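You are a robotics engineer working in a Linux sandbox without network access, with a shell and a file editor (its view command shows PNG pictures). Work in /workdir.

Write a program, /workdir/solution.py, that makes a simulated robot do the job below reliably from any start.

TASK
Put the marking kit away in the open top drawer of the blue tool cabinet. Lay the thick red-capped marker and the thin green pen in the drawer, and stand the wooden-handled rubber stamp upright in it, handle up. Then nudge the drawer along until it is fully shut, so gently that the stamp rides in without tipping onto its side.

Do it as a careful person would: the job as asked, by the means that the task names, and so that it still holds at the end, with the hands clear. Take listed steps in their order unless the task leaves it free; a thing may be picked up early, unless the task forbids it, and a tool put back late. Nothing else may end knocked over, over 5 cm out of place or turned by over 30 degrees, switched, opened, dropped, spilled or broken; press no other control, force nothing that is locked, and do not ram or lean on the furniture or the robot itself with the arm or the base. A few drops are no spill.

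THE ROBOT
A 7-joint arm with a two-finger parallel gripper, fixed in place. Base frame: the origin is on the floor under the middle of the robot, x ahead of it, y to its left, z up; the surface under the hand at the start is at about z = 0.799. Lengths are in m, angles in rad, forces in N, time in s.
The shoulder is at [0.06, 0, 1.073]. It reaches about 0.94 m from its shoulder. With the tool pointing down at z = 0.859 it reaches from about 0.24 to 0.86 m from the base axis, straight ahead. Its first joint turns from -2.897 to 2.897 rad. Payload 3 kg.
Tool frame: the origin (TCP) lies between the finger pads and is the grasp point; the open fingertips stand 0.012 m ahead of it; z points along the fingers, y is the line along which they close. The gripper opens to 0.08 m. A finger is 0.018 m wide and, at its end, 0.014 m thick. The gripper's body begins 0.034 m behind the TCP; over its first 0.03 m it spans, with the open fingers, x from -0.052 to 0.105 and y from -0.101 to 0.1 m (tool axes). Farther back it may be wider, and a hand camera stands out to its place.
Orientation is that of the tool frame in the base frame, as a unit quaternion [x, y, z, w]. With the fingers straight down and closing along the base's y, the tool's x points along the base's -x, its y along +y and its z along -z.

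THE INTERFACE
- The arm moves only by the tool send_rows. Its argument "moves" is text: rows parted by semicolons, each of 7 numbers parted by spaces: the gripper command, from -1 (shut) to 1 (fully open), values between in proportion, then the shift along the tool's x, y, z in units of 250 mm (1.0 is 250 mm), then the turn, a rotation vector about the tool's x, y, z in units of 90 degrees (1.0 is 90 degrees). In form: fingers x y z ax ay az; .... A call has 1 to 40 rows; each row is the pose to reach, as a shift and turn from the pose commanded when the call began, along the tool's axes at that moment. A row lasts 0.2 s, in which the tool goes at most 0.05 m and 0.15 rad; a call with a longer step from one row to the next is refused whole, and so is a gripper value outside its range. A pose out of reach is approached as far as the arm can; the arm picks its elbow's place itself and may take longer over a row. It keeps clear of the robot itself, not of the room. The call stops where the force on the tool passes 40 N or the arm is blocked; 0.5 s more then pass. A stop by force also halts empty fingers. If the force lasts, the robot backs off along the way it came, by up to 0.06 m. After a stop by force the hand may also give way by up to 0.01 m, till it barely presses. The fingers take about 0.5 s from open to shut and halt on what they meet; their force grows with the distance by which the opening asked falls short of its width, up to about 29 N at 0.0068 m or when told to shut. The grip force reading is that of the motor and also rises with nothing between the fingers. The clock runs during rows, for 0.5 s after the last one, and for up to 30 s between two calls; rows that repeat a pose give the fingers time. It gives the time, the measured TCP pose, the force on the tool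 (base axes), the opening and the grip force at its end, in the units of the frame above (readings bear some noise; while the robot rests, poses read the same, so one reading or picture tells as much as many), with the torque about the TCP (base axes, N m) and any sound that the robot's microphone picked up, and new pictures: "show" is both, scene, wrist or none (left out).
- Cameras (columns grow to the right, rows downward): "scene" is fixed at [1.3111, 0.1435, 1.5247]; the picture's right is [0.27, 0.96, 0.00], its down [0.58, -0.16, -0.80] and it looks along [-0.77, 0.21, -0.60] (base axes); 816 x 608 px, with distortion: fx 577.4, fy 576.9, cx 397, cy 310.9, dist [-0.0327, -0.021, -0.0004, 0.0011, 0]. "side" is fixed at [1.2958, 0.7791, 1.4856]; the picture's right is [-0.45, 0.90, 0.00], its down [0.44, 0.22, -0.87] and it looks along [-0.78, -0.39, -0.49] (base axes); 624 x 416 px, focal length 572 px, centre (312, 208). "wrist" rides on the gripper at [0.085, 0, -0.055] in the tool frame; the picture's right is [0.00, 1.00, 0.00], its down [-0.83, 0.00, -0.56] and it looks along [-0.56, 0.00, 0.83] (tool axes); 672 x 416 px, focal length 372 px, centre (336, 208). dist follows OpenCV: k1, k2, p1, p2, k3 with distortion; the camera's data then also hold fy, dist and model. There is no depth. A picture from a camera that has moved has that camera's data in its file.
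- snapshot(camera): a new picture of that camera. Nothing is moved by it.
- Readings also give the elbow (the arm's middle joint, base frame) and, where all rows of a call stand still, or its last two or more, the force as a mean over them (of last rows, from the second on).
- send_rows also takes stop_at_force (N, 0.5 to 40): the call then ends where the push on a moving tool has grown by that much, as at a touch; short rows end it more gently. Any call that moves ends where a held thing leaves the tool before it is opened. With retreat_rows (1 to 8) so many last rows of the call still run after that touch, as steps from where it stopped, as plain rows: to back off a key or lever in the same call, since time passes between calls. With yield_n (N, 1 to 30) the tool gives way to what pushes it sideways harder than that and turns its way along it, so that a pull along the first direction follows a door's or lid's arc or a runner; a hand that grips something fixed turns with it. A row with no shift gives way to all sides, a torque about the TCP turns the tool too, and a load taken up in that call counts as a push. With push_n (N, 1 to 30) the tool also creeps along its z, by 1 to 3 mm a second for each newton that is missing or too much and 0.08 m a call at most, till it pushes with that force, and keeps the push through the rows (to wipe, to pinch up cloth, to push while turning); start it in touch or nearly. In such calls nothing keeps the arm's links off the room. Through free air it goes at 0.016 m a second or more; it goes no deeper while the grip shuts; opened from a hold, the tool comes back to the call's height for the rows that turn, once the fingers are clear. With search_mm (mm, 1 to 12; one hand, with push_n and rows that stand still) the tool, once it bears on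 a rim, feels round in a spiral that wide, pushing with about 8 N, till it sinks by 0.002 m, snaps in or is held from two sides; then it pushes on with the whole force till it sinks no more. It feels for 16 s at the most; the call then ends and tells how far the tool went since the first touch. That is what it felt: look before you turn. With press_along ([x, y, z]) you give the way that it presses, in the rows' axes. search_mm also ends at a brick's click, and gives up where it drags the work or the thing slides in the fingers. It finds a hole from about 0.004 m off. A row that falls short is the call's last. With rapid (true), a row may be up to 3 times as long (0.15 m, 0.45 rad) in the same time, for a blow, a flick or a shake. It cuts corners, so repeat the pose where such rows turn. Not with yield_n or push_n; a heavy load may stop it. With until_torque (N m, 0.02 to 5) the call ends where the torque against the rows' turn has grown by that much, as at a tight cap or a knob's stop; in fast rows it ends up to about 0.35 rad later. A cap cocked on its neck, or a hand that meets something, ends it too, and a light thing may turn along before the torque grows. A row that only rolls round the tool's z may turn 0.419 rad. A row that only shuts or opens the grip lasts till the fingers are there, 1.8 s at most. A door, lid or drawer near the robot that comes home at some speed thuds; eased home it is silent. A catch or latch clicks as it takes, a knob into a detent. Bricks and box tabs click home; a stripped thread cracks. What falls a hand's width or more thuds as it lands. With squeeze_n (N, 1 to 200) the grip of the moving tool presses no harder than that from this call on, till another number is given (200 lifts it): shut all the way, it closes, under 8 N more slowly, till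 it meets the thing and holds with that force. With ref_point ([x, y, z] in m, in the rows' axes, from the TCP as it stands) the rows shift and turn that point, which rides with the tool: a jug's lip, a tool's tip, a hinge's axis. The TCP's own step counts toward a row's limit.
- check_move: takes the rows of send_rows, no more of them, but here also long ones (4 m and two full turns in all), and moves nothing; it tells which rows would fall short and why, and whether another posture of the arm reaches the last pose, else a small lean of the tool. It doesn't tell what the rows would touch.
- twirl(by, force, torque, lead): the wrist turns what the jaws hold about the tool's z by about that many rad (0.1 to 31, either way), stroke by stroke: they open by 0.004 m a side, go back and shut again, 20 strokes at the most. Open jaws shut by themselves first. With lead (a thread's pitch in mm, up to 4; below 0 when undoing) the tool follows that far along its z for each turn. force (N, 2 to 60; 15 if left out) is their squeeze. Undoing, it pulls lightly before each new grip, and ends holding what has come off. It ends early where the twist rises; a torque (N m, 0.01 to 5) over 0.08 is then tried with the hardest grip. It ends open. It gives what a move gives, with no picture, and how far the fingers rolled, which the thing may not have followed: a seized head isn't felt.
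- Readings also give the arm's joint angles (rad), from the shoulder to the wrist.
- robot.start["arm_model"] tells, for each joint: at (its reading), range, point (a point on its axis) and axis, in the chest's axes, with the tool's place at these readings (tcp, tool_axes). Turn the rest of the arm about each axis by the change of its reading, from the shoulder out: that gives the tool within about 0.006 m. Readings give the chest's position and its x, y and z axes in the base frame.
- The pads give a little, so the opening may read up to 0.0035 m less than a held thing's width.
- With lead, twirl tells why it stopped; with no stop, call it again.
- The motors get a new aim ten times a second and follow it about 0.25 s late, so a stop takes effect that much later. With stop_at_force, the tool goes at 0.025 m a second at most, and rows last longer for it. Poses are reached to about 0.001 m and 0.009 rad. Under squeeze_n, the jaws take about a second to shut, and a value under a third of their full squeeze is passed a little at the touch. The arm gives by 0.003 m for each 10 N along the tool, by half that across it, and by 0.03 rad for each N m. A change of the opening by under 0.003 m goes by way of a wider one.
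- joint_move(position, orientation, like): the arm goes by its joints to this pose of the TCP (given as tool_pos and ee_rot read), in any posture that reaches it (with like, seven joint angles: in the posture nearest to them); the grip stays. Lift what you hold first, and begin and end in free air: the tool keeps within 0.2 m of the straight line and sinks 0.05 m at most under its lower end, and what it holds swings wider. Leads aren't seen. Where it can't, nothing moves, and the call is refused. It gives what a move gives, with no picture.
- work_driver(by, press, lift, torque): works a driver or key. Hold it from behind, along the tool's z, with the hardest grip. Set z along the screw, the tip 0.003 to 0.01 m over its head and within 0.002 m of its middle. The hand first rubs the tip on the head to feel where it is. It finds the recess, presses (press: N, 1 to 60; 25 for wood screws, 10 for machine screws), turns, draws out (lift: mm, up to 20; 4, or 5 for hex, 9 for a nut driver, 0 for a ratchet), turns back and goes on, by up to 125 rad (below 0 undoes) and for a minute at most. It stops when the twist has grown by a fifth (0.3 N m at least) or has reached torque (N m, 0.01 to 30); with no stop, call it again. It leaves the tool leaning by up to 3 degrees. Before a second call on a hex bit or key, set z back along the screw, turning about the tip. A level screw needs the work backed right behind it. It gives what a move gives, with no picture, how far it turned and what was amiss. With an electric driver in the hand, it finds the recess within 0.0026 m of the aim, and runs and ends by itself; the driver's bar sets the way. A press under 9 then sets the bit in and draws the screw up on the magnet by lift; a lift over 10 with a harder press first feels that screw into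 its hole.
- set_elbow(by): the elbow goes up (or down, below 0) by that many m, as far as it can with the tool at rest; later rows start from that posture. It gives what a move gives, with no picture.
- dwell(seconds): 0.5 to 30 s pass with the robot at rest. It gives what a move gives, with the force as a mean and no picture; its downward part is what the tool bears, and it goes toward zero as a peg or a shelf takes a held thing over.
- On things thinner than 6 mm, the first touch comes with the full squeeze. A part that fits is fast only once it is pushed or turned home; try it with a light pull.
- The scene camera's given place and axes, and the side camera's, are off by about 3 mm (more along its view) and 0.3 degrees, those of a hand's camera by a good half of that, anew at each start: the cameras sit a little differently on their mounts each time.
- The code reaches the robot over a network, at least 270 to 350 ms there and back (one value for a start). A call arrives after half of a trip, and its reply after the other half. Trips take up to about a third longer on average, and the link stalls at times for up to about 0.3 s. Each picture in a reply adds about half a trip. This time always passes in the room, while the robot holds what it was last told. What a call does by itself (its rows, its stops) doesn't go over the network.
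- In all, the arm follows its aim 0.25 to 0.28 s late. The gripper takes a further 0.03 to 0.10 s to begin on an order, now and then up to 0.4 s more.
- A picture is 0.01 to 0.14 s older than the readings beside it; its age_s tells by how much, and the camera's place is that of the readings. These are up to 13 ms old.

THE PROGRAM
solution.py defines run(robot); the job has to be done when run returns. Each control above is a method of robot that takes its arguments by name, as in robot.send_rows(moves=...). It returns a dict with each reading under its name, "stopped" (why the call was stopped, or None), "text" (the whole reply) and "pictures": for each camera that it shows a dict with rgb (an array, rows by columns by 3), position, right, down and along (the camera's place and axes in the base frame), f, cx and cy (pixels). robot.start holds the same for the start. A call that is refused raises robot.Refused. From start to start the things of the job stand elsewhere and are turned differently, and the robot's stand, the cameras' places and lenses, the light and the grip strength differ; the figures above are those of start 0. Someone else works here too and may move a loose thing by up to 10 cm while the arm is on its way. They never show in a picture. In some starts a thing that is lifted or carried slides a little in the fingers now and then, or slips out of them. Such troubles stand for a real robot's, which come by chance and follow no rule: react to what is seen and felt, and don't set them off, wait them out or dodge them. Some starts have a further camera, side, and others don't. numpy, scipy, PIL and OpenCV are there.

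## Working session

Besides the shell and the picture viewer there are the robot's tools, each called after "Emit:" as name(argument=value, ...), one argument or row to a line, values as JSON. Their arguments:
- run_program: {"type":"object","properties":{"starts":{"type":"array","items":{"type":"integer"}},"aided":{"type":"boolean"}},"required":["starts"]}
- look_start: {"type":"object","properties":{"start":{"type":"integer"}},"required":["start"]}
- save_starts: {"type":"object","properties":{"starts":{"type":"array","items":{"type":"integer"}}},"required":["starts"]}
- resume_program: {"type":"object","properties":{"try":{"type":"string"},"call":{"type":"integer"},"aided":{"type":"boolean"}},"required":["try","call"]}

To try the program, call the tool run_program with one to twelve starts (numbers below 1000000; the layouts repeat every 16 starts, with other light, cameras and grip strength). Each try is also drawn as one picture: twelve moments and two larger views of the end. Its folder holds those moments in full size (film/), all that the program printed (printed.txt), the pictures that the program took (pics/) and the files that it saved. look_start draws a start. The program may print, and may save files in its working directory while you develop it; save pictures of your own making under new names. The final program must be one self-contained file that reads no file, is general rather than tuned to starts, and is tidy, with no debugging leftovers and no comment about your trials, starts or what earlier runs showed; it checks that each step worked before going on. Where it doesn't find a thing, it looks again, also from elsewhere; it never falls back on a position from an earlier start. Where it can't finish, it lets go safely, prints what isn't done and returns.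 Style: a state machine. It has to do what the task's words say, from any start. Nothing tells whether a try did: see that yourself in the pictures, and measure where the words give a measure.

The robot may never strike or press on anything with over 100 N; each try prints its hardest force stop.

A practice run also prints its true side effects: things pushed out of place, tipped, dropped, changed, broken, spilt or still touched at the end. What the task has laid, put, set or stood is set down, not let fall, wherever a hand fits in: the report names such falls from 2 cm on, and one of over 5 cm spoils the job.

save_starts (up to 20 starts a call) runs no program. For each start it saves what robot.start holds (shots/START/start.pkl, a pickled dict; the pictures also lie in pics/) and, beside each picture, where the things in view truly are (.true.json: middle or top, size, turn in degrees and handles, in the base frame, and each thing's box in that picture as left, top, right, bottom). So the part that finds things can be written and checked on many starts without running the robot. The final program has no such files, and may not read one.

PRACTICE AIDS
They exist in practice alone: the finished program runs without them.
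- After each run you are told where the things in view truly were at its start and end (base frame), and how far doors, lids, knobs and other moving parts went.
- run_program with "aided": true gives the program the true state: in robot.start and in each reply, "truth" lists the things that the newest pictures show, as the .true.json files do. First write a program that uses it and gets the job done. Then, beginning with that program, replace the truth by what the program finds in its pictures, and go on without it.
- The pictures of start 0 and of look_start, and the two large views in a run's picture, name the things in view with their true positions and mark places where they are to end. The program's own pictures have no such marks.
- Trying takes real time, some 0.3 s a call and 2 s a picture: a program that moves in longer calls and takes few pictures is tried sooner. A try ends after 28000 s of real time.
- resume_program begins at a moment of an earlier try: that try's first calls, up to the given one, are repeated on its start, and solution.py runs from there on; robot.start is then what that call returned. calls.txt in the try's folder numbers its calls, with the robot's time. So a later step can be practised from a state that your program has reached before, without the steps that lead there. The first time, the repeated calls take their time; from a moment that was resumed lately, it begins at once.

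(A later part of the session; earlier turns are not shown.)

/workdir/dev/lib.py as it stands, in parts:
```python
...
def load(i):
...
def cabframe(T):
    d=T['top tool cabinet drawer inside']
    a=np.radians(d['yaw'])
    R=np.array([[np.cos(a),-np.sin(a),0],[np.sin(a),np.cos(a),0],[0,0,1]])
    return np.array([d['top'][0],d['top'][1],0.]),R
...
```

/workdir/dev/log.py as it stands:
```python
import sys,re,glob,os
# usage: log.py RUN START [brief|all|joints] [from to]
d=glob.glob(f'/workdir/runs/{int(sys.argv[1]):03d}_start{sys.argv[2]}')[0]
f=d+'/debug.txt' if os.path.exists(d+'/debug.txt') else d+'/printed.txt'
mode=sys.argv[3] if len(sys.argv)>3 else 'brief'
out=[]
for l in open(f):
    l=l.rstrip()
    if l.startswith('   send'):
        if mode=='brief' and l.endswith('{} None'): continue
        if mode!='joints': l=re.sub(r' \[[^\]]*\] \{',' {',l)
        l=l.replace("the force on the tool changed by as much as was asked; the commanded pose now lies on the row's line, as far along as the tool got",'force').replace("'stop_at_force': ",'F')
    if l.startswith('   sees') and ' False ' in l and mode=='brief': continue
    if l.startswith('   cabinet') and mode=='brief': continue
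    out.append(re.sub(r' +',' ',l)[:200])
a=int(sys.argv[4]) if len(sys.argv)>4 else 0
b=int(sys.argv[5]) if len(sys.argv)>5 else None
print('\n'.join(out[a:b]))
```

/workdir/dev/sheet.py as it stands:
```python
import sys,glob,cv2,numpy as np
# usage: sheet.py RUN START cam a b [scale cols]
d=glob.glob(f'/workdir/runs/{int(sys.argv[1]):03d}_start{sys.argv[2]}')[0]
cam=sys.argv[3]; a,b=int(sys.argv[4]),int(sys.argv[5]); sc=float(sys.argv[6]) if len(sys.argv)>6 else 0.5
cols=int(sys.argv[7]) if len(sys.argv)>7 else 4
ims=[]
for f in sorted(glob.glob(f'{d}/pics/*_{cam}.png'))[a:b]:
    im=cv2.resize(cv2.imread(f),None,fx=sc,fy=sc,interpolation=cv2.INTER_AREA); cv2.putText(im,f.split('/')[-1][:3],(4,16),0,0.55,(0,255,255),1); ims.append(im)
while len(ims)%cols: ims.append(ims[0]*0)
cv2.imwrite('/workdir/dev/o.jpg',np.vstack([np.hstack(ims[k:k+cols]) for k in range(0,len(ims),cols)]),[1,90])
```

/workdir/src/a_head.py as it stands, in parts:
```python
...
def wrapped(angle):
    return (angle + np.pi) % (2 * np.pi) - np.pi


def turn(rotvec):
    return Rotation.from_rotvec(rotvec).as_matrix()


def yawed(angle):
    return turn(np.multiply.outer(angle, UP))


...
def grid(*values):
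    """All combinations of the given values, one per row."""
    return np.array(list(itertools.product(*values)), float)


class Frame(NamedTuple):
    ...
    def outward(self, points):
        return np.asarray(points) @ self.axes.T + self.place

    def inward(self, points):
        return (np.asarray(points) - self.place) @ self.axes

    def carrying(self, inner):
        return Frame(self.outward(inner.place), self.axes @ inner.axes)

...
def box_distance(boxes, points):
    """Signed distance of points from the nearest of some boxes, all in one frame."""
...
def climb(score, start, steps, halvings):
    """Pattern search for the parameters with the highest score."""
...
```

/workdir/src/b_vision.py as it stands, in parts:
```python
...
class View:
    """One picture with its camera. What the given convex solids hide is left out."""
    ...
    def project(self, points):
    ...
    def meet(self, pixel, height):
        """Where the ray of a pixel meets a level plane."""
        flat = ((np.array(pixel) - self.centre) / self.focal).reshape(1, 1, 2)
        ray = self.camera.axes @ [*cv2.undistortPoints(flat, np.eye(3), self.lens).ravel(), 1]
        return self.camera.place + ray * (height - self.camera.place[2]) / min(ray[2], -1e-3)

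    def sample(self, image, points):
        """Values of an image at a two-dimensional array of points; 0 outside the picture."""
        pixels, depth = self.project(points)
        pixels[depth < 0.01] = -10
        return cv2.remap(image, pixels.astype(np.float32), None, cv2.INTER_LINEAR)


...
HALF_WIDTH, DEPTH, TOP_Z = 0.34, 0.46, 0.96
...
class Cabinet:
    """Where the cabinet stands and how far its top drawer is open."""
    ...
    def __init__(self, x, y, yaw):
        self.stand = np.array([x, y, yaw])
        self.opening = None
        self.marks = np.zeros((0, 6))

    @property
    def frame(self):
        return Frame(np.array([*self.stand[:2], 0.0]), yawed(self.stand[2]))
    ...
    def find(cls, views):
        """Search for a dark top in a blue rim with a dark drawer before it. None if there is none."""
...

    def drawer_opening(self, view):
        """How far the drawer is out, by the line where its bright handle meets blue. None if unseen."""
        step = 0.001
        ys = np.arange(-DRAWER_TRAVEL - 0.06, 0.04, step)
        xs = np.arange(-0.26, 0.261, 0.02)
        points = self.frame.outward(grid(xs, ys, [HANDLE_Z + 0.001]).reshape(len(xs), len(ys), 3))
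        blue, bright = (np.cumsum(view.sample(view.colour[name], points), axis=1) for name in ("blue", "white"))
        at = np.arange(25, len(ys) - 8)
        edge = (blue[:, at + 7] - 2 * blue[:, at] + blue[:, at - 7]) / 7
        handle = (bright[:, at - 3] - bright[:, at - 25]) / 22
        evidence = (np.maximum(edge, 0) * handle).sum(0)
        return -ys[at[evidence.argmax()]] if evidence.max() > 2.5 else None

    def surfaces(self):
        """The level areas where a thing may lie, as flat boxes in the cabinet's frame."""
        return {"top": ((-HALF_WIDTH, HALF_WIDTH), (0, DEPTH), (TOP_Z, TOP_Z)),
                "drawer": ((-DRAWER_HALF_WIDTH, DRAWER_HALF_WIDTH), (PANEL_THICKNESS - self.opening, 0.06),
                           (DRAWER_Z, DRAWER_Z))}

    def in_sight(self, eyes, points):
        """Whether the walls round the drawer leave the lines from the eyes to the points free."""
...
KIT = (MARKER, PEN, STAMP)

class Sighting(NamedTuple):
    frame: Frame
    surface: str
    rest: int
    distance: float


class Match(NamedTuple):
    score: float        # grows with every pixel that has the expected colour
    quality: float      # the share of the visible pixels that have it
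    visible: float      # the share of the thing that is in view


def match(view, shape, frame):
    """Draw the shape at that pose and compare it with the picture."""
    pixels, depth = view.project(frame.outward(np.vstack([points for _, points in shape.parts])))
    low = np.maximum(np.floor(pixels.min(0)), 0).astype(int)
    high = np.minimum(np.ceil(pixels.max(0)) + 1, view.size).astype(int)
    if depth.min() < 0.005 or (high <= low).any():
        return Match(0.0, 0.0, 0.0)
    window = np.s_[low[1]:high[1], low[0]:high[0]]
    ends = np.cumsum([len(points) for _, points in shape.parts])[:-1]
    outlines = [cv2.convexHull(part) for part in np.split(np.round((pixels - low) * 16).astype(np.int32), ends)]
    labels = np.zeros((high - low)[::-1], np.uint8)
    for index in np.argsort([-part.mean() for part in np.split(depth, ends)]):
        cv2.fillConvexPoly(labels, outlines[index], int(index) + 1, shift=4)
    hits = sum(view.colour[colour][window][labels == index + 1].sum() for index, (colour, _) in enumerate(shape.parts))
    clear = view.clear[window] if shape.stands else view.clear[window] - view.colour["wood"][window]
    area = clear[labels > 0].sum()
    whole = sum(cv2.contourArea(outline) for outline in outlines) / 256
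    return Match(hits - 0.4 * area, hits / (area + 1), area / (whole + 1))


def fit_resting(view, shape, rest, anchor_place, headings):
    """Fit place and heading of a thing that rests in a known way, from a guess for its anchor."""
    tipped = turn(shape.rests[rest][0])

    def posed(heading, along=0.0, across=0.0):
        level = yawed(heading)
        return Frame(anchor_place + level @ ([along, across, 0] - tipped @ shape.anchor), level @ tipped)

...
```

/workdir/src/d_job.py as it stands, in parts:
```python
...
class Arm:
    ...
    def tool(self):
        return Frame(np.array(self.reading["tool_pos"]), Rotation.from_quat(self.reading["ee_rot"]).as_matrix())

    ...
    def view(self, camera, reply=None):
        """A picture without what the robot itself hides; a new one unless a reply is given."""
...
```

```bash
cd /workdir && python3 dev/log.py 4 4 brief | cut -c1-150 | grep -v "^ miss\|^ touch"; echo ======; python3 dev/log.py 4 6 brief | cut -c1-150 | grep -v "^ miss\|^ touch"
```

```text
LOCATE
SURVEY
 sees marker True top 0 [0.7467 0.2149 0.969 ] -119 0.53 [0.98 1.08]
 sees pen True top 0 [0.6263 0.1525 0.965 ] -67 0.5 [0.9 1.19]
 sees stamp True top 0 [0.5366 0.2413 1.024 ] 56 0.45 [1. 0.75]
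CHOOSE
APPROACH marker
 sees marker True top 0 [0.7452 0.2123 0.969 ] -119 0.16 [0.97 0.96]
 grip [ 0.744 0.21 0.973 1.062 -0. 0. ] 0.039
GRIP marker
 send 23.3 9 [0.7441, 0.2101, 0.9743] [0.3, 0.3, -0.2] 0.0389 0.1 {F5} None
CARRY marker
 held fit marker [0.24 0.004 0. ] [1.463416e+04 9.400000e-01 7.700000e-01] [1.383624e+04 9.900000e-01 7.000000e-01]
SET_DOWN marker
 held fit marker [0.24 0.004 0.0008] [1.372392e+04 9.100000e-01 7.800000e-01] [1.331336e+04 9.700000e-01 7.000000e-01]
 send 46.3 14 [0.5892, -0.2885, 0.8131] [-0.1, -0.3, 0.8] 0.0158 28.9 {F3} stopped in row 9: force
CHECK marker
 sees marker True drawer 0 [ 0.5914 -0.2864 0.8086] -135 0.17 [0.97 0.97]
CHOOSE marker
APPROACH pen
 sees pen True top 0 [0.6259 0.1534 0.965 ] -67 0.19 [0.91 1.06]
 sees stamp True top 0 [0.5361 0.2408 1.024 ] 71 0.24 [0.76 0.7 ]
 grip [ 0.626 0.153 0.973 1.965 -0. 0. ] 0.032
GRIP pen
 send 73.3 9 [0.6258, 0.1537, 0.9737] [-1.1, -0.7, 0.1] 0.032 0.1 {F5} None
grip: the fingers did not close on the pen
RECOVER pen
 sees pen True top 0 [0.5605 0.1191 0.965 ] -73 0.19 [0.93 1.03]
 sees stamp True top 0 [0.5371 0.2382 1.024 ] 50 0.22 [0.71 0.61]
CHOOSE pen
APPROACH pen
 sees pen True top 0 [0.561 0.1193 0.965 ] -73 0.19 [0.93 1.05]
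 sees stamp True top 0 [0.5368 0.2403 1.024 ] 58 0.24 [0.79 0.66]
 grip [ 0.561 0.119 0.973 1.86 -0. 0. ] 0.032
GRIP pen
 send 98.0 9 [0.5612, 0.1194, 0.9727] [-0.2, 0.1, -0.4] 0.0321 0.0 {F5} None
CARRY pen
 held fit pen [-0.14 0.001 -0.009] [2.55729e+03 9.40000e-01 4.40000e-01] [2.17893e+03 7.90000e-01 6.30000e-01]
SET_DOWN pen
 held fit pen [-0.16 0. -0.009] [1.97682e+03 8.30000e-01 4.20000e-01] [1.53516e+03 6.80000e-01 6.30000e-01]
 send 117.8 14 [0.5495, -0.201, 0.8111] [-0.6, 0.0, -0.6] 0.0088 21.0 {F3} stopped in row 12: force
CHECK pen
 sees marker True drawer 0 [ 0.5917 -0.2868 0.8086] -135 0.19 [0.97 0.65]
 sees pen True drawer 0 [ 0.5495 -0.201 0.8026] -135 0.2 [0.93 1.07]
CHOOSE pen
APPROACH stamp
 sees stamp True top 0 [0.5366 0.2392 1.024 ] 57 0.2 [0.99 0.73]
 grip [ 0.537 0.239 1.024 0.997 -0. 0. ] 0.066
GRIP stamp
 send 143.3 9 [0.5364, 0.2388, 1.0243] [0.4, 0.3, -0.4] 0.0661 0.0 {F5} None
CARRY stamp
 held fit stamp [ 0.06 -0.003 0.0008 0. -0.0375] [1.262449e+04 9.800000e-01 7.400000e-01] [1.2531e+04 9.7000e-01 7.3000e-01]
SET_DOWN stamp
 held fit stamp [ 0.06 -0.004 0.0015 0. -0.0375] [1.270837e+04 9.900000e-01 7.600000e-01] [1.246729e+04 9.600000e-01 7.400000e-01]
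 send 164.9 14 [0.464, -0.1586, 0.8631] [0.2, 0.2, 1.2] 0.0251 28.7 {F3} stopped in row 11: force
CHECK stamp
 sees marker True drawer 0 [ 0.5915 -0.2865 0.8086] -136 0.28 [0.95 0.74]
 sees pen True drawer 0 [ 0.5502 -0.2017 0.8026] -135 0.28 [0.93 1.08]
 sees stamp True drawer 0 [ 0.4645 -0.158 0.8631] 42 0.21 [1. 0.71]
CHOOSE stamp
INSPECT stamp
 sees marker True drawer 0 [ 0.5911 -0.2876 0.8086] -136 0.42 [0.99 1.06]
 sees pen True drawer 0 [ 0.5488 -0.2031 0.8026] -135 0.42 [0.98 1.2 ]
 sees stamp True drawer 0 [ 0.4637 -0.1587 0.8631] 43 0.4 [0.96 0.79]
NUDGE stamp
 send 191.7 29 [0.3484, -0.3589, 0.9215] [-3.6, -2.4, -0.3] 0.0 25.6 {F20} None
 send 195.3 14 [0.3972, -0.3106, 0.9212] [-2.0, -2.7, 1.3] 0.0 25.6 {F20} None
 send 200.0 17 [0.457, -0.2502, 0.921] [-2.4, -3.9, 2.7] 0.0 25.6 {F20} None
 send 204.8 17 [0.5159, -0.1911, 0.9201] [-3.2, -3.0, 2.4] 0.0 25.3 {F20} None
 send 209.5 17 [0.575, -0.1317, 0.9203] [-2.8, -1.7, 0.5] 0.0 26.3 {F20} None
 send 212.7 9 [0.5825, -0.1247, 0.9202] [-2.1, -2.8, 0.3] 0.0 25.2 {F10} None
 send 215.3 9 [0.5913, -0.1176, 0.9212] [0.0, -0.4, 0.0] 0.0 25.7 {F10} None
 send 217.7 8 [0.5954, -0.1132, 0.9201] [-3.5, -5.1, 0.1] 0.0 25.5 {F10} None
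 send 219.4 11 [0.595, -0.113, 0.92] [-1.5, -1.4, -0.1] 0.0 26.1 {F10} stopped in row 4: force
 pushed 0.3627283393899452 t: 219.4
tool_pos: [0.595, -0.113, 0.92]
ee_rot: [-0.371, 0.905, 0.081, 0.19]
ft_force: [-1.5, -1.4, -0.1]
torque: [0.01, -0.03, -0.04]
grip_width: 0.0
gripper_force: 26.1
joint angles: [0.0, 0.182, -0.251, 2.316, 0.798, 0.576, -1.686]
elbow: [0.1963, -0.0164, 1.3681]
joints allow a turn about the tool's z of: [3.84, -1.92]
chest position: [-0.0002, -0.0001, 1.0729]
chest axes: [[1.0, 0.0, 0.0001], [0.0, 1.0, 0.0], [-0.0001, 0.0, 1.0]]
stopped in row 4: the force on the tool changed by as much as was asked; the commanded pose now lies on the row's line, as far along as the tool got
CONFIRM stamp
The kit is put away and the drawer is shut.
======
LOCATE
SURVEY
 sees marker True top 0 [0.2005 0.6419 0.969 ] -72 0.46 [0.94 1.02]
 sees pen True top 0 [0.1804 0.8164 0.965 ] -92 0.58 [0.88 1.2 ]
 sees stamp True top 0 [0.2388 0.872 1.024 ] 3 0.58 [0.95 0.96]
CHOOSE
APPROACH marker
 sees marker True top 0 [0.1988 0.6423 0.969 ] -72 0.16 [0.94 0.96]
 sees pen True top 0 [0.1785 0.8195 0.965 ] -92 0.32 [0.84 0.91]
 grip [ 0.2 0.639 0.973 1.89 -0. 0. ] 0.039
GRIP marker
 send 21.8 9 [0.2, 0.6388, 0.9727] [0.4, 0.4, -0.3] 0.0392 0.0 {F5} None
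CARRY marker
 held fit marker [0.16 0.002 0. ] [1.377674e+04 9.500000e-01 7.400000e-01] [1.26935e+04 9.50000e-01 6.90000e-01]
SET_DOWN marker
 held fit marker [ 0.16 0.001 -0.0008] [1.359812e+04 9.500000e-01 7.300000e-01] [1.192294e+04 9.100000e-01 6.900000e-01]
 send 43.5 14 [0.5448, 0.365, 0.8112] [0.6, 0.5, 0.0] 0.0158 23.5 {F3} stopped in row 13: force
CHECK marker
 sees marker True drawer 0 [0.5464 0.37 0.8067] -90 0.17 [0.96 0.96]
CHOOSE marker
APPROACH pen
 sees pen True top 0 [0.1799 0.8184 0.965 ] -92 0.19 [0.82 1.05]
 sees stamp True top 0 [0.2388 0.874 1.024 ] -1 0.21 [0.89 0.86]
 grip [ 0.18 0.815 0.976 1.541 -0. -0.291] 0.032
GRIP pen
 send 71.7 9 [0.1798, 0.8157, 0.9769] [0.9, 0.6, 0.4] 0.0315 0.0 {F5} None
CARRY pen
 held fit pen [-0.32 -0.007 -0.0045] [1.24191e+03 7.10000e-01 5.10000e-01] [1.01288e+03 5.90000e-01 7.70000e-01]
SET_DOWN pen
 held fit pen [-0.26 -0.004 -0.0052] [1.37683e+03 7.10000e-01 5.50000e-01] [1.08736e+03 6.10000e-01 7.70000e-01]
 send 93.4 14 [0.4252, 0.367, 0.8169] [0.0, -0.2, 0.7] 0.0088 25.2 {F3} stopped in row 9: force
CHECK pen
 sees pen True drawer 0 [0.4259 0.3688 0.8064] -60 0.2 [0.91 0.85]
CHOOSE pen
APPROACH stamp
 elbow 0.029426040768240513 t: 116.4 | tool_pos: [0.2271, 0.8176, 1.0939] | ee_rot: [0.726, 0.596, 0.266, -0.216] | ft_force: [-0.3, 0.2, -0.2] | torq
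 sees stamp True top 0 [0.2371 0.8699 1.024 ] 4 0.2 [0.98 0.7 ]
 grip [ 0.237 0.87 1.024 4.258 -0. 0.698] 0.066
GRIP stamp
 send 126.3 9 [0.2361, 0.8699, 1.0247] [-0.4, 0.2, 0.2] 0.0657 0.0 {F5} None
CARRY stamp
 send 133.3 5 [0.236, 0.8703, 1.0497] [-1.0, 0.0, 0.6] 0.0 19.0 {} stopped in row 5: the held thing left the tool; the commanded pose is now the measu
carry: the move was stopped: stopped in row 5: the held thing left the tool; the commanded pose is now the measured one
RECOVER stamp
 sees stamp True top 0 [0.2382 0.873 1.024 ] -2 0.24 [0.98 0.7 ]
CHOOSE stamp
APPROACH stamp
 sees stamp True top 0 [0.2371 0.8725 1.024 ] -1 0.2 [0.97 0.71]
 grip [ 0.237 0.873 1.024 4.348 -0. 0.698] 0.066
GRIP stamp
 send 154.7 9 [0.2384, 0.8726, 1.0232] [0.3, 0.2, -0.4] 0.066 0.1 {F5} None
CARRY stamp
 held fit stamp [ 0. -0.003 0.0023 0. 0. ] [6.45764e+03 9.90000e-01 4.40000e-01] [6.37608e+03 9.70000e-01 4.30000e-01]
SET_DOWN stamp
 held fit stamp [0. 0. 0. 0.06 0. ] [6.68164e+03 9.90000e-01 4.30000e-01] [6.42997e+03 9.70000e-01 4.30000e-01]
 send 178.3 13 [0.3045, 0.3675, 0.8623] [-0.3, 0.4, 1.4] 0.0255 23.0 {F3} stopped in row 11: force
CHECK stamp
 sees pen True drawer 0 [0.4256 0.3663 0.8064] -60 0.27 [0.85 1.1 ]
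 sees stamp True drawer 0 [0.307 0.3705 0.8623] -88 0.23 [0.98 0.67]
CHOOSE stamp
INSPECT stamp
 sees marker True drawer 0 [0.5468 0.369 0.8067] -90 0.43 [0.96 1.07]
 sees pen True drawer 0 [0.4283 0.3667 0.8064] -60 0.42 [0.93 1.17]
 sees stamp True drawer 0 [0.3081 0.3696 0.8623] -87 0.41 [0.94 0.8 ]
NUDGE stamp
 elbow 0.05083626075983849 t: 204.1 | tool_pos: [0.4554, 0.0991, 0.9222] | ee_rot: [0.692, -0.692, -0.148, -0.147] | ft_force: [-0.6, 0.2, -0.5] | tor
 send 210.7 29 [0.4553, 0.1436, 0.9224] [-0.7, -3.5, -0.2] 0.0001 19.8 {F20} None
 send 214.4 14 [0.4556, 0.212, 0.9222] [2.1, -5.0, 0.1] 0.0001 19.6 {F20} None
 send 219.3 17 [0.4548, 0.2978, 0.9226] [1.2, -3.5, -1.4] 0.0001 19.7 {F20} None
 send 224.1 17 [0.4533, 0.3797, 0.9222] [0.7, -3.5, 0.8] 0.0001 19.5 {F20} None
 send 229.0 17 [0.4533, 0.4644, 0.9222] [-0.5, -3.4, 1.5] 0.0001 19.4 {F20} None
 send 232.2 9 [0.4538, 0.474, 0.921] [-1.4, -2.0, 0.0] 0.0001 20.0 {F10} None
 send 234.9 9 [0.4536, 0.4856, 0.9223] [0.6, 0.4, -0.8] 0.0001 19.8 {F10} None
 send 237.4 8 [0.4545, 0.4907, 0.9231] [-2.1, -7.2, 0.1] 0.0001 19.5 {F10} None
 send 239.1 12 [0.4545, 0.4907, 0.9233] [-0.9, -1.7, 2.1] 0.0001 19.5 {F10} stopped in row 4: force
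 pushed 0.3616005661504351 t: 239.1
tool_pos: [0.4545, 0.4907, 0.9233]
ee_rot: [-0.69, 0.693, 0.149, 0.143]
ft_force: [-0.9, -1.7, 2.1]
torque: [-0.03, 0.01, 0.01]
grip_width: 0.0001
gripper_force: 19.5
joint angles: [1.019, 0.346, -0.141, 2.096, 0.721, 0.48, -1.281]
elbow: [0.1668, 0.1514, 1.3434]
joints allow a turn about the tool's z of: [3.491, -3.491]
chest position: [-0.0001, -0.0, 1.0732]
chest axes: [[1.0, 0.0, 0.0], [0.0, 1.0, 0.0], [0.0, 0.0, 1.0]]
stopped in row 4: the force on the tool changed by as much as was asked; the commanded pose now lies on the row's line, as far along as the tool got
CONFIRM stamp
The kit is put away and the drawer is shut.
```

```bash
cd /workdir && python3 dev/log.py 4 2 all | grep -v "^ send\|^ miss\|^ touch\|cabinet\|held fit" | cut -c1-150 | tail -32; python3 dev/sheet.py 4 2 wrist 0 20 0.5 5
```

```text
 sees pen False top 0 [0.0955 0.6263 0.965 ] -84 0.42 [0. 0.]
 sees stamp False top 0 [0.2907 0.8458 1.024 ] 87 0.46 [0.71 0.05]
CHOOSE marker
APPROACH marker
 sees marker True top 0 [0.2986 0.6971 0.969 ] -107 0.16 [0.96 0.96]
 sees pen False top 0 [0.0955 0.6263 0.965 ] -84 0.42 [0. 0.]
 sees stamp True top 2 [0.29 0.8782 0.9735] -93 0.25 [0.81 0.61]
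 grip [ 0.298 0.694 0.973 1.28 -0. 0. ] 0.039
GRIP marker
CARRY marker
SET_DOWN marker
CHECK marker
 sees pen False top 0 [0.0955 0.6263 0.965 ] -84 0.42 [0. 0.]
 sees stamp False top 2 [0.29 0.8782 0.9735] -93 0.25 [0. 0.]
 sees marker True drawer 0 [0.5503 0.3182 0.808 ] -90 0.17 [0.96 0.97]
CHOOSE marker
APPROACH pen
 sees pen True top 0 [0.0927 0.6291 0.965 ] -84 0.21 [0.88 1.05]
 sees stamp False top 2 [0.29 0.8782 0.9735] -93 0.25 [0. 0.]
 sees marker False drawer 0 [0.5503 0.3182 0.808 ] -90 0.17 [0. 0.]
 grip [ 0.097 0.587 0.973 1.67 -0. 0. ] 0.022
GRIP pen
CARRY pen
SET_DOWN pen
CHECK pen
 sees stamp False top 2 [0.29 0.8782 0.9735] -93 0.25 [0. 0.]
 sees marker True drawer 0 [0.5498 0.3182 0.808 ] -90 0.2 [0.96 0.96]
 sees pen True drawer 0 [0.4597 0.3471 0.8039] -90 0.23 [0.89 1.06]
CHOOSE pen
CHOOSE stamp
GIVE_UP stamp
Not done: the stamp is not put away; the drawer is not shut.
```

View /workdir/dev/o.jpg

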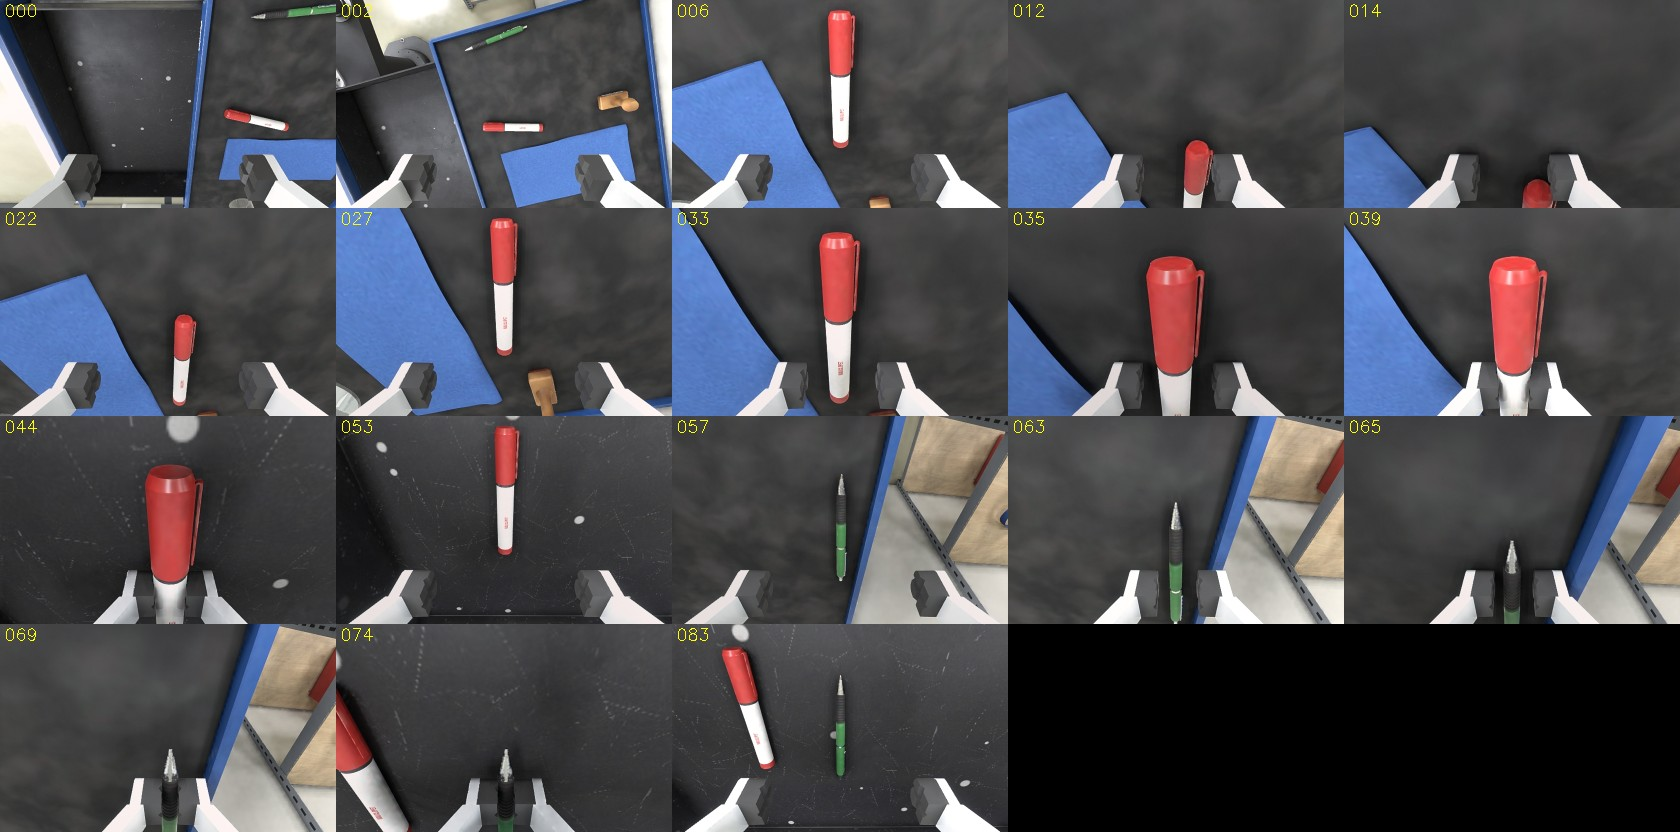

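```bash
cd /workdir && cat dev/t_plan.py dev/t_vision.py build.sh; cat runs/004_start2/pics/027_wrist.json; python3 - <<'EOF'
import sys; sys.path.insert(0,'dev')
from lib import *
s,T=load(14)
for k,v in T.items(): print(k,{a:b for a,b in v.items() if a!='name'})
EOF
```

```text
import sys,time; sys.path.insert(0,'/workdir/dev')
from lib import load, cabframe
exec(''.join(open(f'/workdir/src/{n}.py').read() for n in ['a_head','b_vision','c_plan']))
np.set_printoptions(precision=2,suppress=True,linewidth=200)
N={'marker':'marker pen','pen':'pen','stamp':'rubber stamp'}
def setup(i):
    s,T=load(i); o,R=cabframe(T); o=o+R@[0,.139,0]
    c=Cabinet(o[0],o[1],np.arctan2(R[1,0],R[0,0])); c.opening=.36
    things={sh:Sighting(Frame(np.array([*T[N[sh.name]]['centre'][:2],TOP_Z+sh.rests[0][1]]),yawed(np.radians(T[N[sh.name]]['yaw']))),'top',0,0.2) for sh in KIT}
    st=stances_of(np.array(s['tool_pos']),Rotation.from_quat(s['ee_rot']).as_matrix(),s['joint angles'][6])
    return s,c,things,st
if __name__=='__main__':
  q=np.array([[.5,.2,1,.4,.2,.3],[.5,.2,1,2.4,-.3,.1]]); print(stances_of(q[:,:3],axes_of(q)), WRIST_CAMERA.axes.T)
  for i in map(int,sys.argv[1:]):
    s,c,things,st=setup(i)
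    P=posture(st[:3],axes_of(st)); print('==',i,'q6,q7',P.bend.round(2),P.last_joint.round(2),s['joint angles'][5:],P.elbow,s['elbow'])
    for sh in KIT:
        t=time.time(); room=Room(c,things); rest=Room(c,{k:v for k,v in things.items() if k is not sh}); done=False
        for n,g in enumerate(grips(room,sh,st)):
            r0=room.route(st,backed(g.stance,HOVER),0.08)
            if r0 is None: continue
            for m,l in enumerate(landings(rest,g.held,g.stance)):
                r=rest.route(g.stance,l,sh.width,g.held)
                if r is not None: done=True;break
            if done:break
        if not done: print('  FAIL',sh.name); continue
        fr=frame_of(l).carrying(g.held.frame)
        print(f'  {sh.name:6s} n{n},{m} lean',np.degrees(g.stance[4:]).round(),'held',g.held.frame.place*100,f'open {g.opening:.3f} strain',strain(np.array([g.stance,l])),'spare',100*rest.spare(np.array([g.stance,l]),g.opening),f'h {r[0][2]:.3f}','to',c.frame.inward(fr.place)[:2],(c.frame.axes.T@fr.axes[:,0])[:2],f'dh {l[3]-g.stance[3]:.1f} {time.time()-t:.1f}s')
        things[sh]=Sighting(fr,'drawer',0,.2); st=backed(l,HOVER)
    room=Room(c,things); nd=nudges(room,st)
    print('  push',c.frame.inward(nd[0][:3]),nd[0][4:],strain(nd[0][None]),len(nd))
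import sys,time; sys.path.insert(0,'/workdir/dev')
from lib import load, cabframe
exec(open('/workdir/src/a_head.py').read()+open('/workdir/src/b_vision.py').read())
np.set_printoptions(precision=1,suppress=True)
N={'marker':'marker pen','pen':'pen','stamp':'rubber stamp'}
for i in map(int,sys.argv[1:]):
    s,T=load(i); o,R=cabframe(T); o=o+R@[0,.139,0]
    V={c:View(p) for c,p in s['pictures'].items()}
    line=f'{i:3d} '
    for use in (['scene'],['scene','wrist'],list(V)):
        t=time.time(); c=Cabinet.find([V[k] for k in use]); t=time.time()-t
        if c is None: line+=' NONE '; continue
        line+=f"{(c.frame.place-o)[:2]@R[:2,:2]*1000} {np.degrees(wrapped(c.stand[2]-np.arctan2(R[1,0],R[0,0]))):.1f} n{c.fitting().sum()}/{len(c.marks)} | "
    line+=f'{t:.1f}s open '+' '.join(str(None if (x:=c.drawer_opening(v)) is None else round(x,3)) for v in V.values())
    print(line); c.opening=.36
    for k,v in V.items():
        line=f'      {k:6s}'; t=time.time()
        for sh in KIT:
            f=find_thing(v,sh,c)
            if f is None: line+=f' {sh.name} -- |'; continue
            tr=T[N[sh.name]]; m=match(v,sh,f.frame)
            dy=np.degrees(wrapped(np.arctan2(f.frame.axes[1,0],f.frame.axes[0,0])-np.radians(tr['yaw'])))
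            if sh.stands: dy=(dy+90)%180-90
            line+=f" {sh.name} {f.surface[0]}{f.rest} {np.linalg.norm((f.frame.place-tr['centre'])[:2])*1000:.0f}mm {dy:.0f}d q{m.quality:.2f} v{m.visible:.2f} |"
        print(line,f'{time.time()-t:.1f}s')
cat src/a_head.py src/b_vision.py src/c_plan.py src/d_job.py > solution.py && python3 -m py_compile solution.py
{"position": [0.2724, 0.6121, 1.1189], "right": [-0.9567, 0.291, 0.0003], "down": [0.2395, 0.7867, 0.569], "along": [0.1653, 0.5445, -0.8223], "f": 371.9, "cx": 336.0, "cy": 208.0, "age_s": 0.028}marker pen {'centre': [0.49, 0.796, 0.969], 'size': [0.135, 0.02, 0.018], 'yaw': 76.0, 'tilt': 0, 'foot_top_z': [0.96, 0.978], 'box': [527, 227, 595, 260]}
top tool cabinet drawer inside {'top': [0.6, 0.349, 0.799], 'size': [0.6, 0.402], 'yaw': 0.0}
pen {'centre': [0.465, 0.538, 0.965], 'size': [0.142, 0.012, 0.01], 'yaw': -176.0, 'tilt': 0, 'foot_top_z': [0.96, 0.97], 'box': [415, 286, 480, 333]}
rubber stamp {'centre': [0.412, 0.718, 0.999], 'size': [0.062, 0.03, 0.078], 'yaw': 13.0, 'tilt': 0, 'foot_top_z': [0.96, 1.038], 'box': [481, 207, 519, 254]}
top tool cabinet drawer {'centre': [0.6, 0.249, 0.841], 'handles': [[0.6, 0.096, 0.912]], 'moves': 'slides', 'axis': [0.0, -1.0, 0.0], 'now': 0.36, 'shut_open': [0.0, 0.375], 'box': [161, 288, 658, 628]}
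parts bin {'centre': [-0.23, 0.69, 1.293], 'size': [0.15, 0.235, 0.125], 'yaw': 0.0, 'tilt': 0, 'foot_top_z': [1.231, 1.356], 'handles': [[-0.23, 0.576, 1.295]], 'box': [256, -8, 284, 2]}
```

```bash
cd /workdir && cp -r src src_v1 && python3 - <<'EOF'
import re
p='src/b_vision.py'; s=open(p).read()

# --- cabinet: cloth map
s=s.replace('''        self.marks = np.zeros((0, 6))

    @property''','''        self.marks = np.zeros((0, 6))
        self.cloth = np.zeros((0, 3))

    @property''')
s=s.replace('''    def drawer_opening(self, view):''','''    def add_cloth(self, view):
        """Note the points of the top that the blue cloth covers."""
        points = self.frame.outward(grid(np.arange(-0.31, 0.31, 0.005), np.arange(0.03, DEPTH - 0.03, 0.005), [TOP_Z]))
        points = np.vstack([self.cloth[view.sample(view.clear, self.cloth) < 0.99],
                            points[view.sample(view.colour["blue"], points) > 0.8]])
        self.cloth = points

    def drawer_opening(self, view):''')
s=s.replace('''        points = np.vstack([self.cloth[view.sample(view.clear, self.cloth) < 0.99],
                            points[view.sample(view.colour["blue"], points) > 0.8]])
        self.cloth = points
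''','''        unseen = self.cloth[view.sample(view.clear, self.cloth) < 0.99] if len(self.cloth) else self.cloth
        self.cloth = np.vstack([unseen, points[view.sample(view.colour["blue"], points) > 0.8]])
''')
s=s.replace('''        """Values of an image at a two-dimensional array of points; 0 outside the picture."""
        pixels, depth = self.project(points)
        pixels[depth < 0.01] = -10
        return cv2.remap(image, pixels.astype(np.float32), None, cv2.INTER_LINEAR)
''','''        """Values of an image at a list or a table of points; 0 outside the picture."""
        pixels, depth = self.project(points)
        pixels[depth < 0.01] = -10
        table = pixels.astype(np.float32).reshape(len(pixels), -1, 2)
        return cv2.remap(image, table, None, cv2.INTER_LINEAR).reshape(depth.shape)
''')
i=s.index('class Sighting(NamedTuple):')
s=s[:i]+'''class Sighting(NamedTuple):
    frame: Frame
    surface: str
    rest: int
    distance: float     # of the camera that saw it


def apart(shape, first, second):
    """How far two sightings of a thing differ."""
    return np.linalg.norm(first.frame.outward(shape.anchor) - second.frame.outward(shape.anchor))


class Match(NamedTuple):
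    score: float        # grows with every pixel that has the expected colour
    quality: float      # the share of the visible pixels that have it
    visible: float      # the share of the thing that is in view


def match(view, shape, frame):
    """Draw the shape at that pose and compare it with the picture."""
    pixels, depth = view.project(frame.outward(np.vstack([points for _, points in shape.parts])))
    low = np.maximum(np.floor(pixels.min(0)), -view.size // 2).astype(int)
    high = np.minimum(np.ceil(pixels.max(0)) + 1, 3 * view.size // 2).astype(int)
    first, last = np.maximum(low, 0), np.minimum(high, view.size)
    if depth.min() < 0.005 or (last <= first).any():
        return Match(0.0, 0.0, 0.0)
    ends = np.cumsum([len(points) for _, points in shape.parts])[:-1]
    outlines = [cv2.convexHull(part) for part in np.split(np.round((pixels - low) * 16).astype(np.int32), ends)]
    drawing = np.zeros((high - low)[::-1], np.uint8)
    for index in np.argsort([-part.mean() for part in np.split(depth, ends)]):
        cv2.fillConvexPoly(drawing, outlines[index], int(index) + 1, shift=4)
    window = np.s_[first[1]:last[1], first[0]:last[0]]
    labels = drawing[first[1] - low[1]:last[1] - low[1], first[0] - low[0]:last[0] - low[0]]
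    hits = sum(view.colour[colour][window][labels == index + 1].sum() for index, (colour, _) in enumerate(shape.parts))
    clear = view.clear[window] if shape.stands else view.clear[window] - view.colour["wood"][window]
    area = clear[labels > 0].sum()
    return Match(hits - 0.4 * area, hits / (area + 1), area / (np.count_nonzero(drawing) + 1))


def fit_resting(view, shape, rest, anchor_place, headings):
    """Fit place and heading of a thing that rests in a known way, from a guess for its anchor."""
    tipped = turn(shape.rests[rest][0])

    def posed(heading, along=0.0, across=0.0):
        level = yawed(heading)
        return Frame(anchor_place + level @ ([along, across, 0] - tipped @ shape.anchor), level @ tipped)

    start = max(headings, key=lambda heading: match(view, shape, posed(heading)).score)
    best, _ = climb(lambda guess: match(view, shape, posed(*guess)).score, (start, 0, 0), (0.12, 0.008, 0.004), 3)
    return posed(*best)


def fresh_fits(view, shape, cabinet):
    """Scores and sightings for all patches of the thing's colour on the cabinet's top and in its drawer."""
    mask = cv2.morphologyEx((view.colour[shape.parts[0][0]] > 0.5).astype(np.uint8), cv2.MORPH_CLOSE, np.ones((7, 7)))
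    count, labels, stats, middles = cv2.connectedComponentsWithStats(mask)
    cut_off = set(labels[cv2.erode(view.clear, np.ones((7, 7)), borderValue=0) == 0])
    blobs = [index for index in range(1, count) if stats[index, cv2.CC_STAT_AREA] >= 12]
    half_turn = np.radians(np.arange(0, 180, 10))
    for blob, (surface, area), rest in itertools.product(blobs, cabinet.surfaces().items(), range(len(shape.rests))):
        rotvec, height = shape.rests[rest]
        anchor = view.meet(middles[blob], area[2][0] + height + (turn(rotvec) @ shape.anchor)[2])
        distance = np.linalg.norm(anchor - view.camera.place)
        size = stats[blob, cv2.CC_STAT_AREA] * (distance / view.focal[0]) ** 2
        spot = [*cabinet.frame.inward(anchor)[:2], area[2][0]]
        if box_distance([area], spot)[0] > 0.01 or not cabinet.in_sight(view.camera.place, anchor) or size < 1.2e-4:
            continue
        # A part of the upright stamp can look like a fallen one, so that takes a whole and good view.
        fallen = rest > 0
        if fallen and blob in cut_off:
            continue
        for headings in (half_turn, half_turn + np.pi)[:1 if shape.stands and not fallen else 2]:
            frame = fit_resting(view, shape, rest, anchor, headings)
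            found = match(view, shape, frame)
            if found.quality > (0.75 if shape.stands else 0.6) and found.visible > (0.95 if fallen else 0.55):
                yield found.score * (0.95 if fallen else 1.0), Sighting(frame, surface, rest, distance)


def follow_up_fits(view, shape, known):
    """Score and sighting, if the thing shows where it was. A partial view only confirms the old one."""
    level = known.frame.axes @ turn(shape.rests[known.rest][0]).T
    anchor = known.frame.outward(shape.anchor)
    frame = fit_resting(view, shape, known.rest, anchor, [np.arctan2(level[1, 0], level[0, 0])])
    found = match(view, shape, frame)
    seen = known._replace(frame=frame, distance=np.linalg.norm(anchor - view.camera.place))
    if found.quality > 0.7 and found.visible > 0.3 and apart(shape, seen, known) < 0.012:
        yield (found.score + 1, seen) if found.visible > 0.85 else (1.15 * found.score, known)


def find_thing(view, shape, cabinet, known=None):
    """The best sighting of a thing in a picture. None if it isn't seen well."""
    fits = [*fresh_fits(view, shape, cabinet), *(follow_up_fits(view, shape, known) if known else ())]
    return max(fits, key=lambda fit: fit[0])[1] if fits else None


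def is_gone(view, shape, cabinet, known):
    """Whether the picture shows the thing's old place, and that it isn't there."""
    found = match(view, shape, known.frame)
    return (found.visible > 0.5 and found.quality < 0.3
            and cabinet.in_sight(view.camera.place, known.frame.outward(shape.skin)).mean() > 0.9)


def fit_held(view, shape, tool, expected):
    """How a thing sits between the fingers, in the tool frame. None if it isn't seen well."""
    def posed(pitch, roll, spin, x, z):
        return Frame(expected.place + [x, 0, z], turn([roll, pitch, 0]) @ expected.axes @ turn(spin * np.array(shape.axis)))

    def score(guess):
        return match(view, shape, tool.carrying(posed(*guess))).score

    fits = [climb(score, (pitch, 0, 0, 0, 0), (0.08, 0.06, 0.15, 0.004, 0.003), 2) for pitch in (0, -0.4, 0.4)]
    frame = posed(*max(fits, key=lambda fit: fit[1])[0])
    found = match(view, shape, tool.carrying(frame))
    return frame if found.quality > 0.85 and found.visible > 0.3 else None
'''
open(p,'w').write(s)
EOF
cat > dev/t_vision.py <<'EOF'
import sys,time; sys.path.insert(0,'/workdir/dev')
from lib import load, cabframe
exec(open('/workdir/src/a_head.py').read()+open('/workdir/src/b_vision.py').read())
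np.set_printoptions(precision=1,suppress=True)
N={'marker':'marker pen','pen':'pen','stamp':'rubber stamp'}
for i in map(int,sys.argv[1:]):
    s,T=load(i); o,R=cabframe(T); o=o+R@[0,.139,0]
    V={c:View(p) for c,p in s['pictures'].items()}
    c=Cabinet.find(list(V.values()))
    if c is None: print(i,'NONE'); continue
    print(f"{i:3d} {(c.frame.place-o)[:2]@R[:2,:2]*1000} {np.degrees(wrapped(c.stand[2]-np.arctan2(R[1,0],R[0,0]))):.1f} open "+' '.join(str(None if (x:=c.drawer_opening(v)) is None else round(x,3)) for v in V.values()),end=' ')
    c.opening=.36
    for k,v in V.items():
        line=f' || {k}'
        for sh in KIT:
            f=find_thing(v,sh,c)
            if f is None: line+=f' {sh.name[0]}--'; continue
            tr=T[N[sh.name]]; m=match(v,sh,f.frame)
            dy=np.degrees(wrapped(np.arctan2(f.frame.axes[1,0],f.frame.axes[0,0])-np.radians(tr['yaw'])))
            if sh.stands: dy=(dy+90)%180-90
            line+=f" {sh.name[0]}{'' if (f.surface,f.rest)==('top',0) else '!!'+f.surface+str(f.rest)}{np.linalg.norm((f.frame.place-tr['centre'])[:2])*1000:.0f}"+(f'/{dy:.0f}d' if abs(dy)>12 else '')
        print(line,end='')
    print()
EOF
time python3 dev/t_vision.py $(seq 0 15)
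```

```text
  0 [-8.5  3.3] 0.1 open 0.362 0.363 0.369  || scene m17 p26 s16 || wrist m-- p-- s-- || side m9 p11 s9
  1 [-1.7 -1.5] -0.3 open 0.364 0.359 0.357  || scene m5 p7 s5 || wrist m-- p-- s-- || side m3 p6 s4
  2 [-2.2  1.9] -0.1 open 0.364 0.358 0.362  || scene m4 p8 s3 || wrist m2 p4 s-- || side m1 p5 s7
  3 [ 1.1 -0.5] -0.2 open 0.364 0.36 0.364  || scene m2 p3 s4 || wrist m40/179d p3 s5 || side m6 p2 s--
  4 [ 1.5 -2.4] -0.1 open 0.36 None 0.361  || scene m7 p6 s5 || wrist m1 p4 s1 || side m3 p3 s4
  5 [2.6 0.1] -0.4 open 0.359 0.36 0.364  || scene m1 p2 s1 || wrist m1 p-- s1 || side m6 p2 s8
  6 [ 1.6 -1.3] -0.0 open 0.361 0.36 0.356  || scene m4 p4 s2 || wrist m-- p-- s-- || side m6 p7 s1
  7 [ 2.  -0.9] 0.3 open 0.359 None 0.359  || scene m3 p39/178d s-- || wrist m2 p40/179d s-- || side m7 p2 s--
  8 [ 1.5 -1.9] -0.3 open 0.357 0.347 0.358  || scene m20 p15 s22 || wrist m2 p2 s3 || side m11 p36/179d s11
  9 [1.2 2.9] -0.3 open 0.362 0.363 0.351  || scene m10 p6 s12 || wrist m-- p-- s-- || side m6 p5 s6
 10 [1.6 1. ] 0.2 open 0.357 0.36 0.361  || scene m10 p9 s10 || wrist m-- p4 s-- || side m3 p5 s6
 11 [1.8 1.6] -0.1 open 0.358 0.364 0.365  || scene m3 p34/178d s6 || wrist m0 p2 s-- || side m1 p40/177d s5
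 12 [2.7 2.4] 0.1 open 0.361 None 0.363  || scene m2 p3 s1 || wrist m2 p3 s-- || side m3 p3 s2
 13 [-6.2  1.5] -0.2 open 0.366 0.363 0.363  || scene m7 p6 s-- || wrist m3 p3 s-- || side m4 p4 s--
 14 [-2.   0.1] -0.2 open 0.359 0.359 0.361  || scene m7 p6 s6 || wrist m18/32d p4 s-- || side m1 p4 s2
 15 [-5.6 -1. ] -0.3 open 0.362 0.359 0.361  || scene m7 p45/177d s7 || wrist m2 p1 s-- || side m3 p38/177d s11/17d
real	0m20.776s
user	0m20.368s
sys	0m0.631s
```

```bash
cd /workdir && cat > dev/t_crop.py <<'EOF'
import sys,time; sys.path.insert(0,'/workdir/dev')
from lib import load, cabframe
exec(open('/workdir/src/a_head.py').read()+open('/workdir/src/b_vision.py').read())
N={'marker':'marker pen','pen':'pen','stamp':'rubber stamp'}
rows=[]
for a in sys.argv[1:]:
    i,cam,name=a.split(':'); s,T=load(int(i)); sh={x.name:x for x in KIT}[name]; tr=T[N[name]]
    v=View(s['pictures'][cam]); fr=Frame(np.array([*tr['centre'][:2],TOP_Z+sh.rests[0][1]]),yawed(np.radians(tr['yaw'])))
    fit=fit_resting(v,sh,0,fr.outward(sh.anchor),[np.radians(tr['yaw'])])
    print(a,np.round(match(v,sh,fit),2))
    px,_=v.project(np.array(tr['centre'])); r=int(0.1*v.focal[0]/np.linalg.norm(fr.place-v.camera.place))
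    def crop(im): 
        im=cv2.getRectSubPix(np.ascontiguousarray(im),(2*r,2*r),tuple(map(float,px))); return cv2.resize(im,(200,200),interpolation=cv2.INTER_CUBIC)
    cl=np.dstack([v.colour[sh.parts[0][0]],v.colour['white'],v.colour['red']*0])
    rows.append(np.vstack([crop(s['pictures'][cam]['rgb'])[...,::-1],crop((cl*255).astype(np.uint8))]))
cv2.imwrite('/workdir/dev/o.jpg',np.hstack(rows))
EOF
python3 dev/t_crop.py 7:scene:stamp 13:scene:stamp 13:side:stamp 3:side:stamp 7:wrist:pen 7:scene:pen 11:scene:pen 15:scene:pen
```

```text
7:scene:stamp [159.71   0.69   1.  ]
13:scene:stamp [99.4   0.62  1.  ]
13:side:stamp [61.39  0.63  1.  ]
3:side:stamp [127.25   0.9    1.  ]
7:wrist:pen [783.45   0.92   0.92]
7:scene:pen [82.64  0.78  1.  ]
11:scene:pen [64.94  0.7   1.  ]
15:scene:pen [97.02  0.77  1.  ]
```

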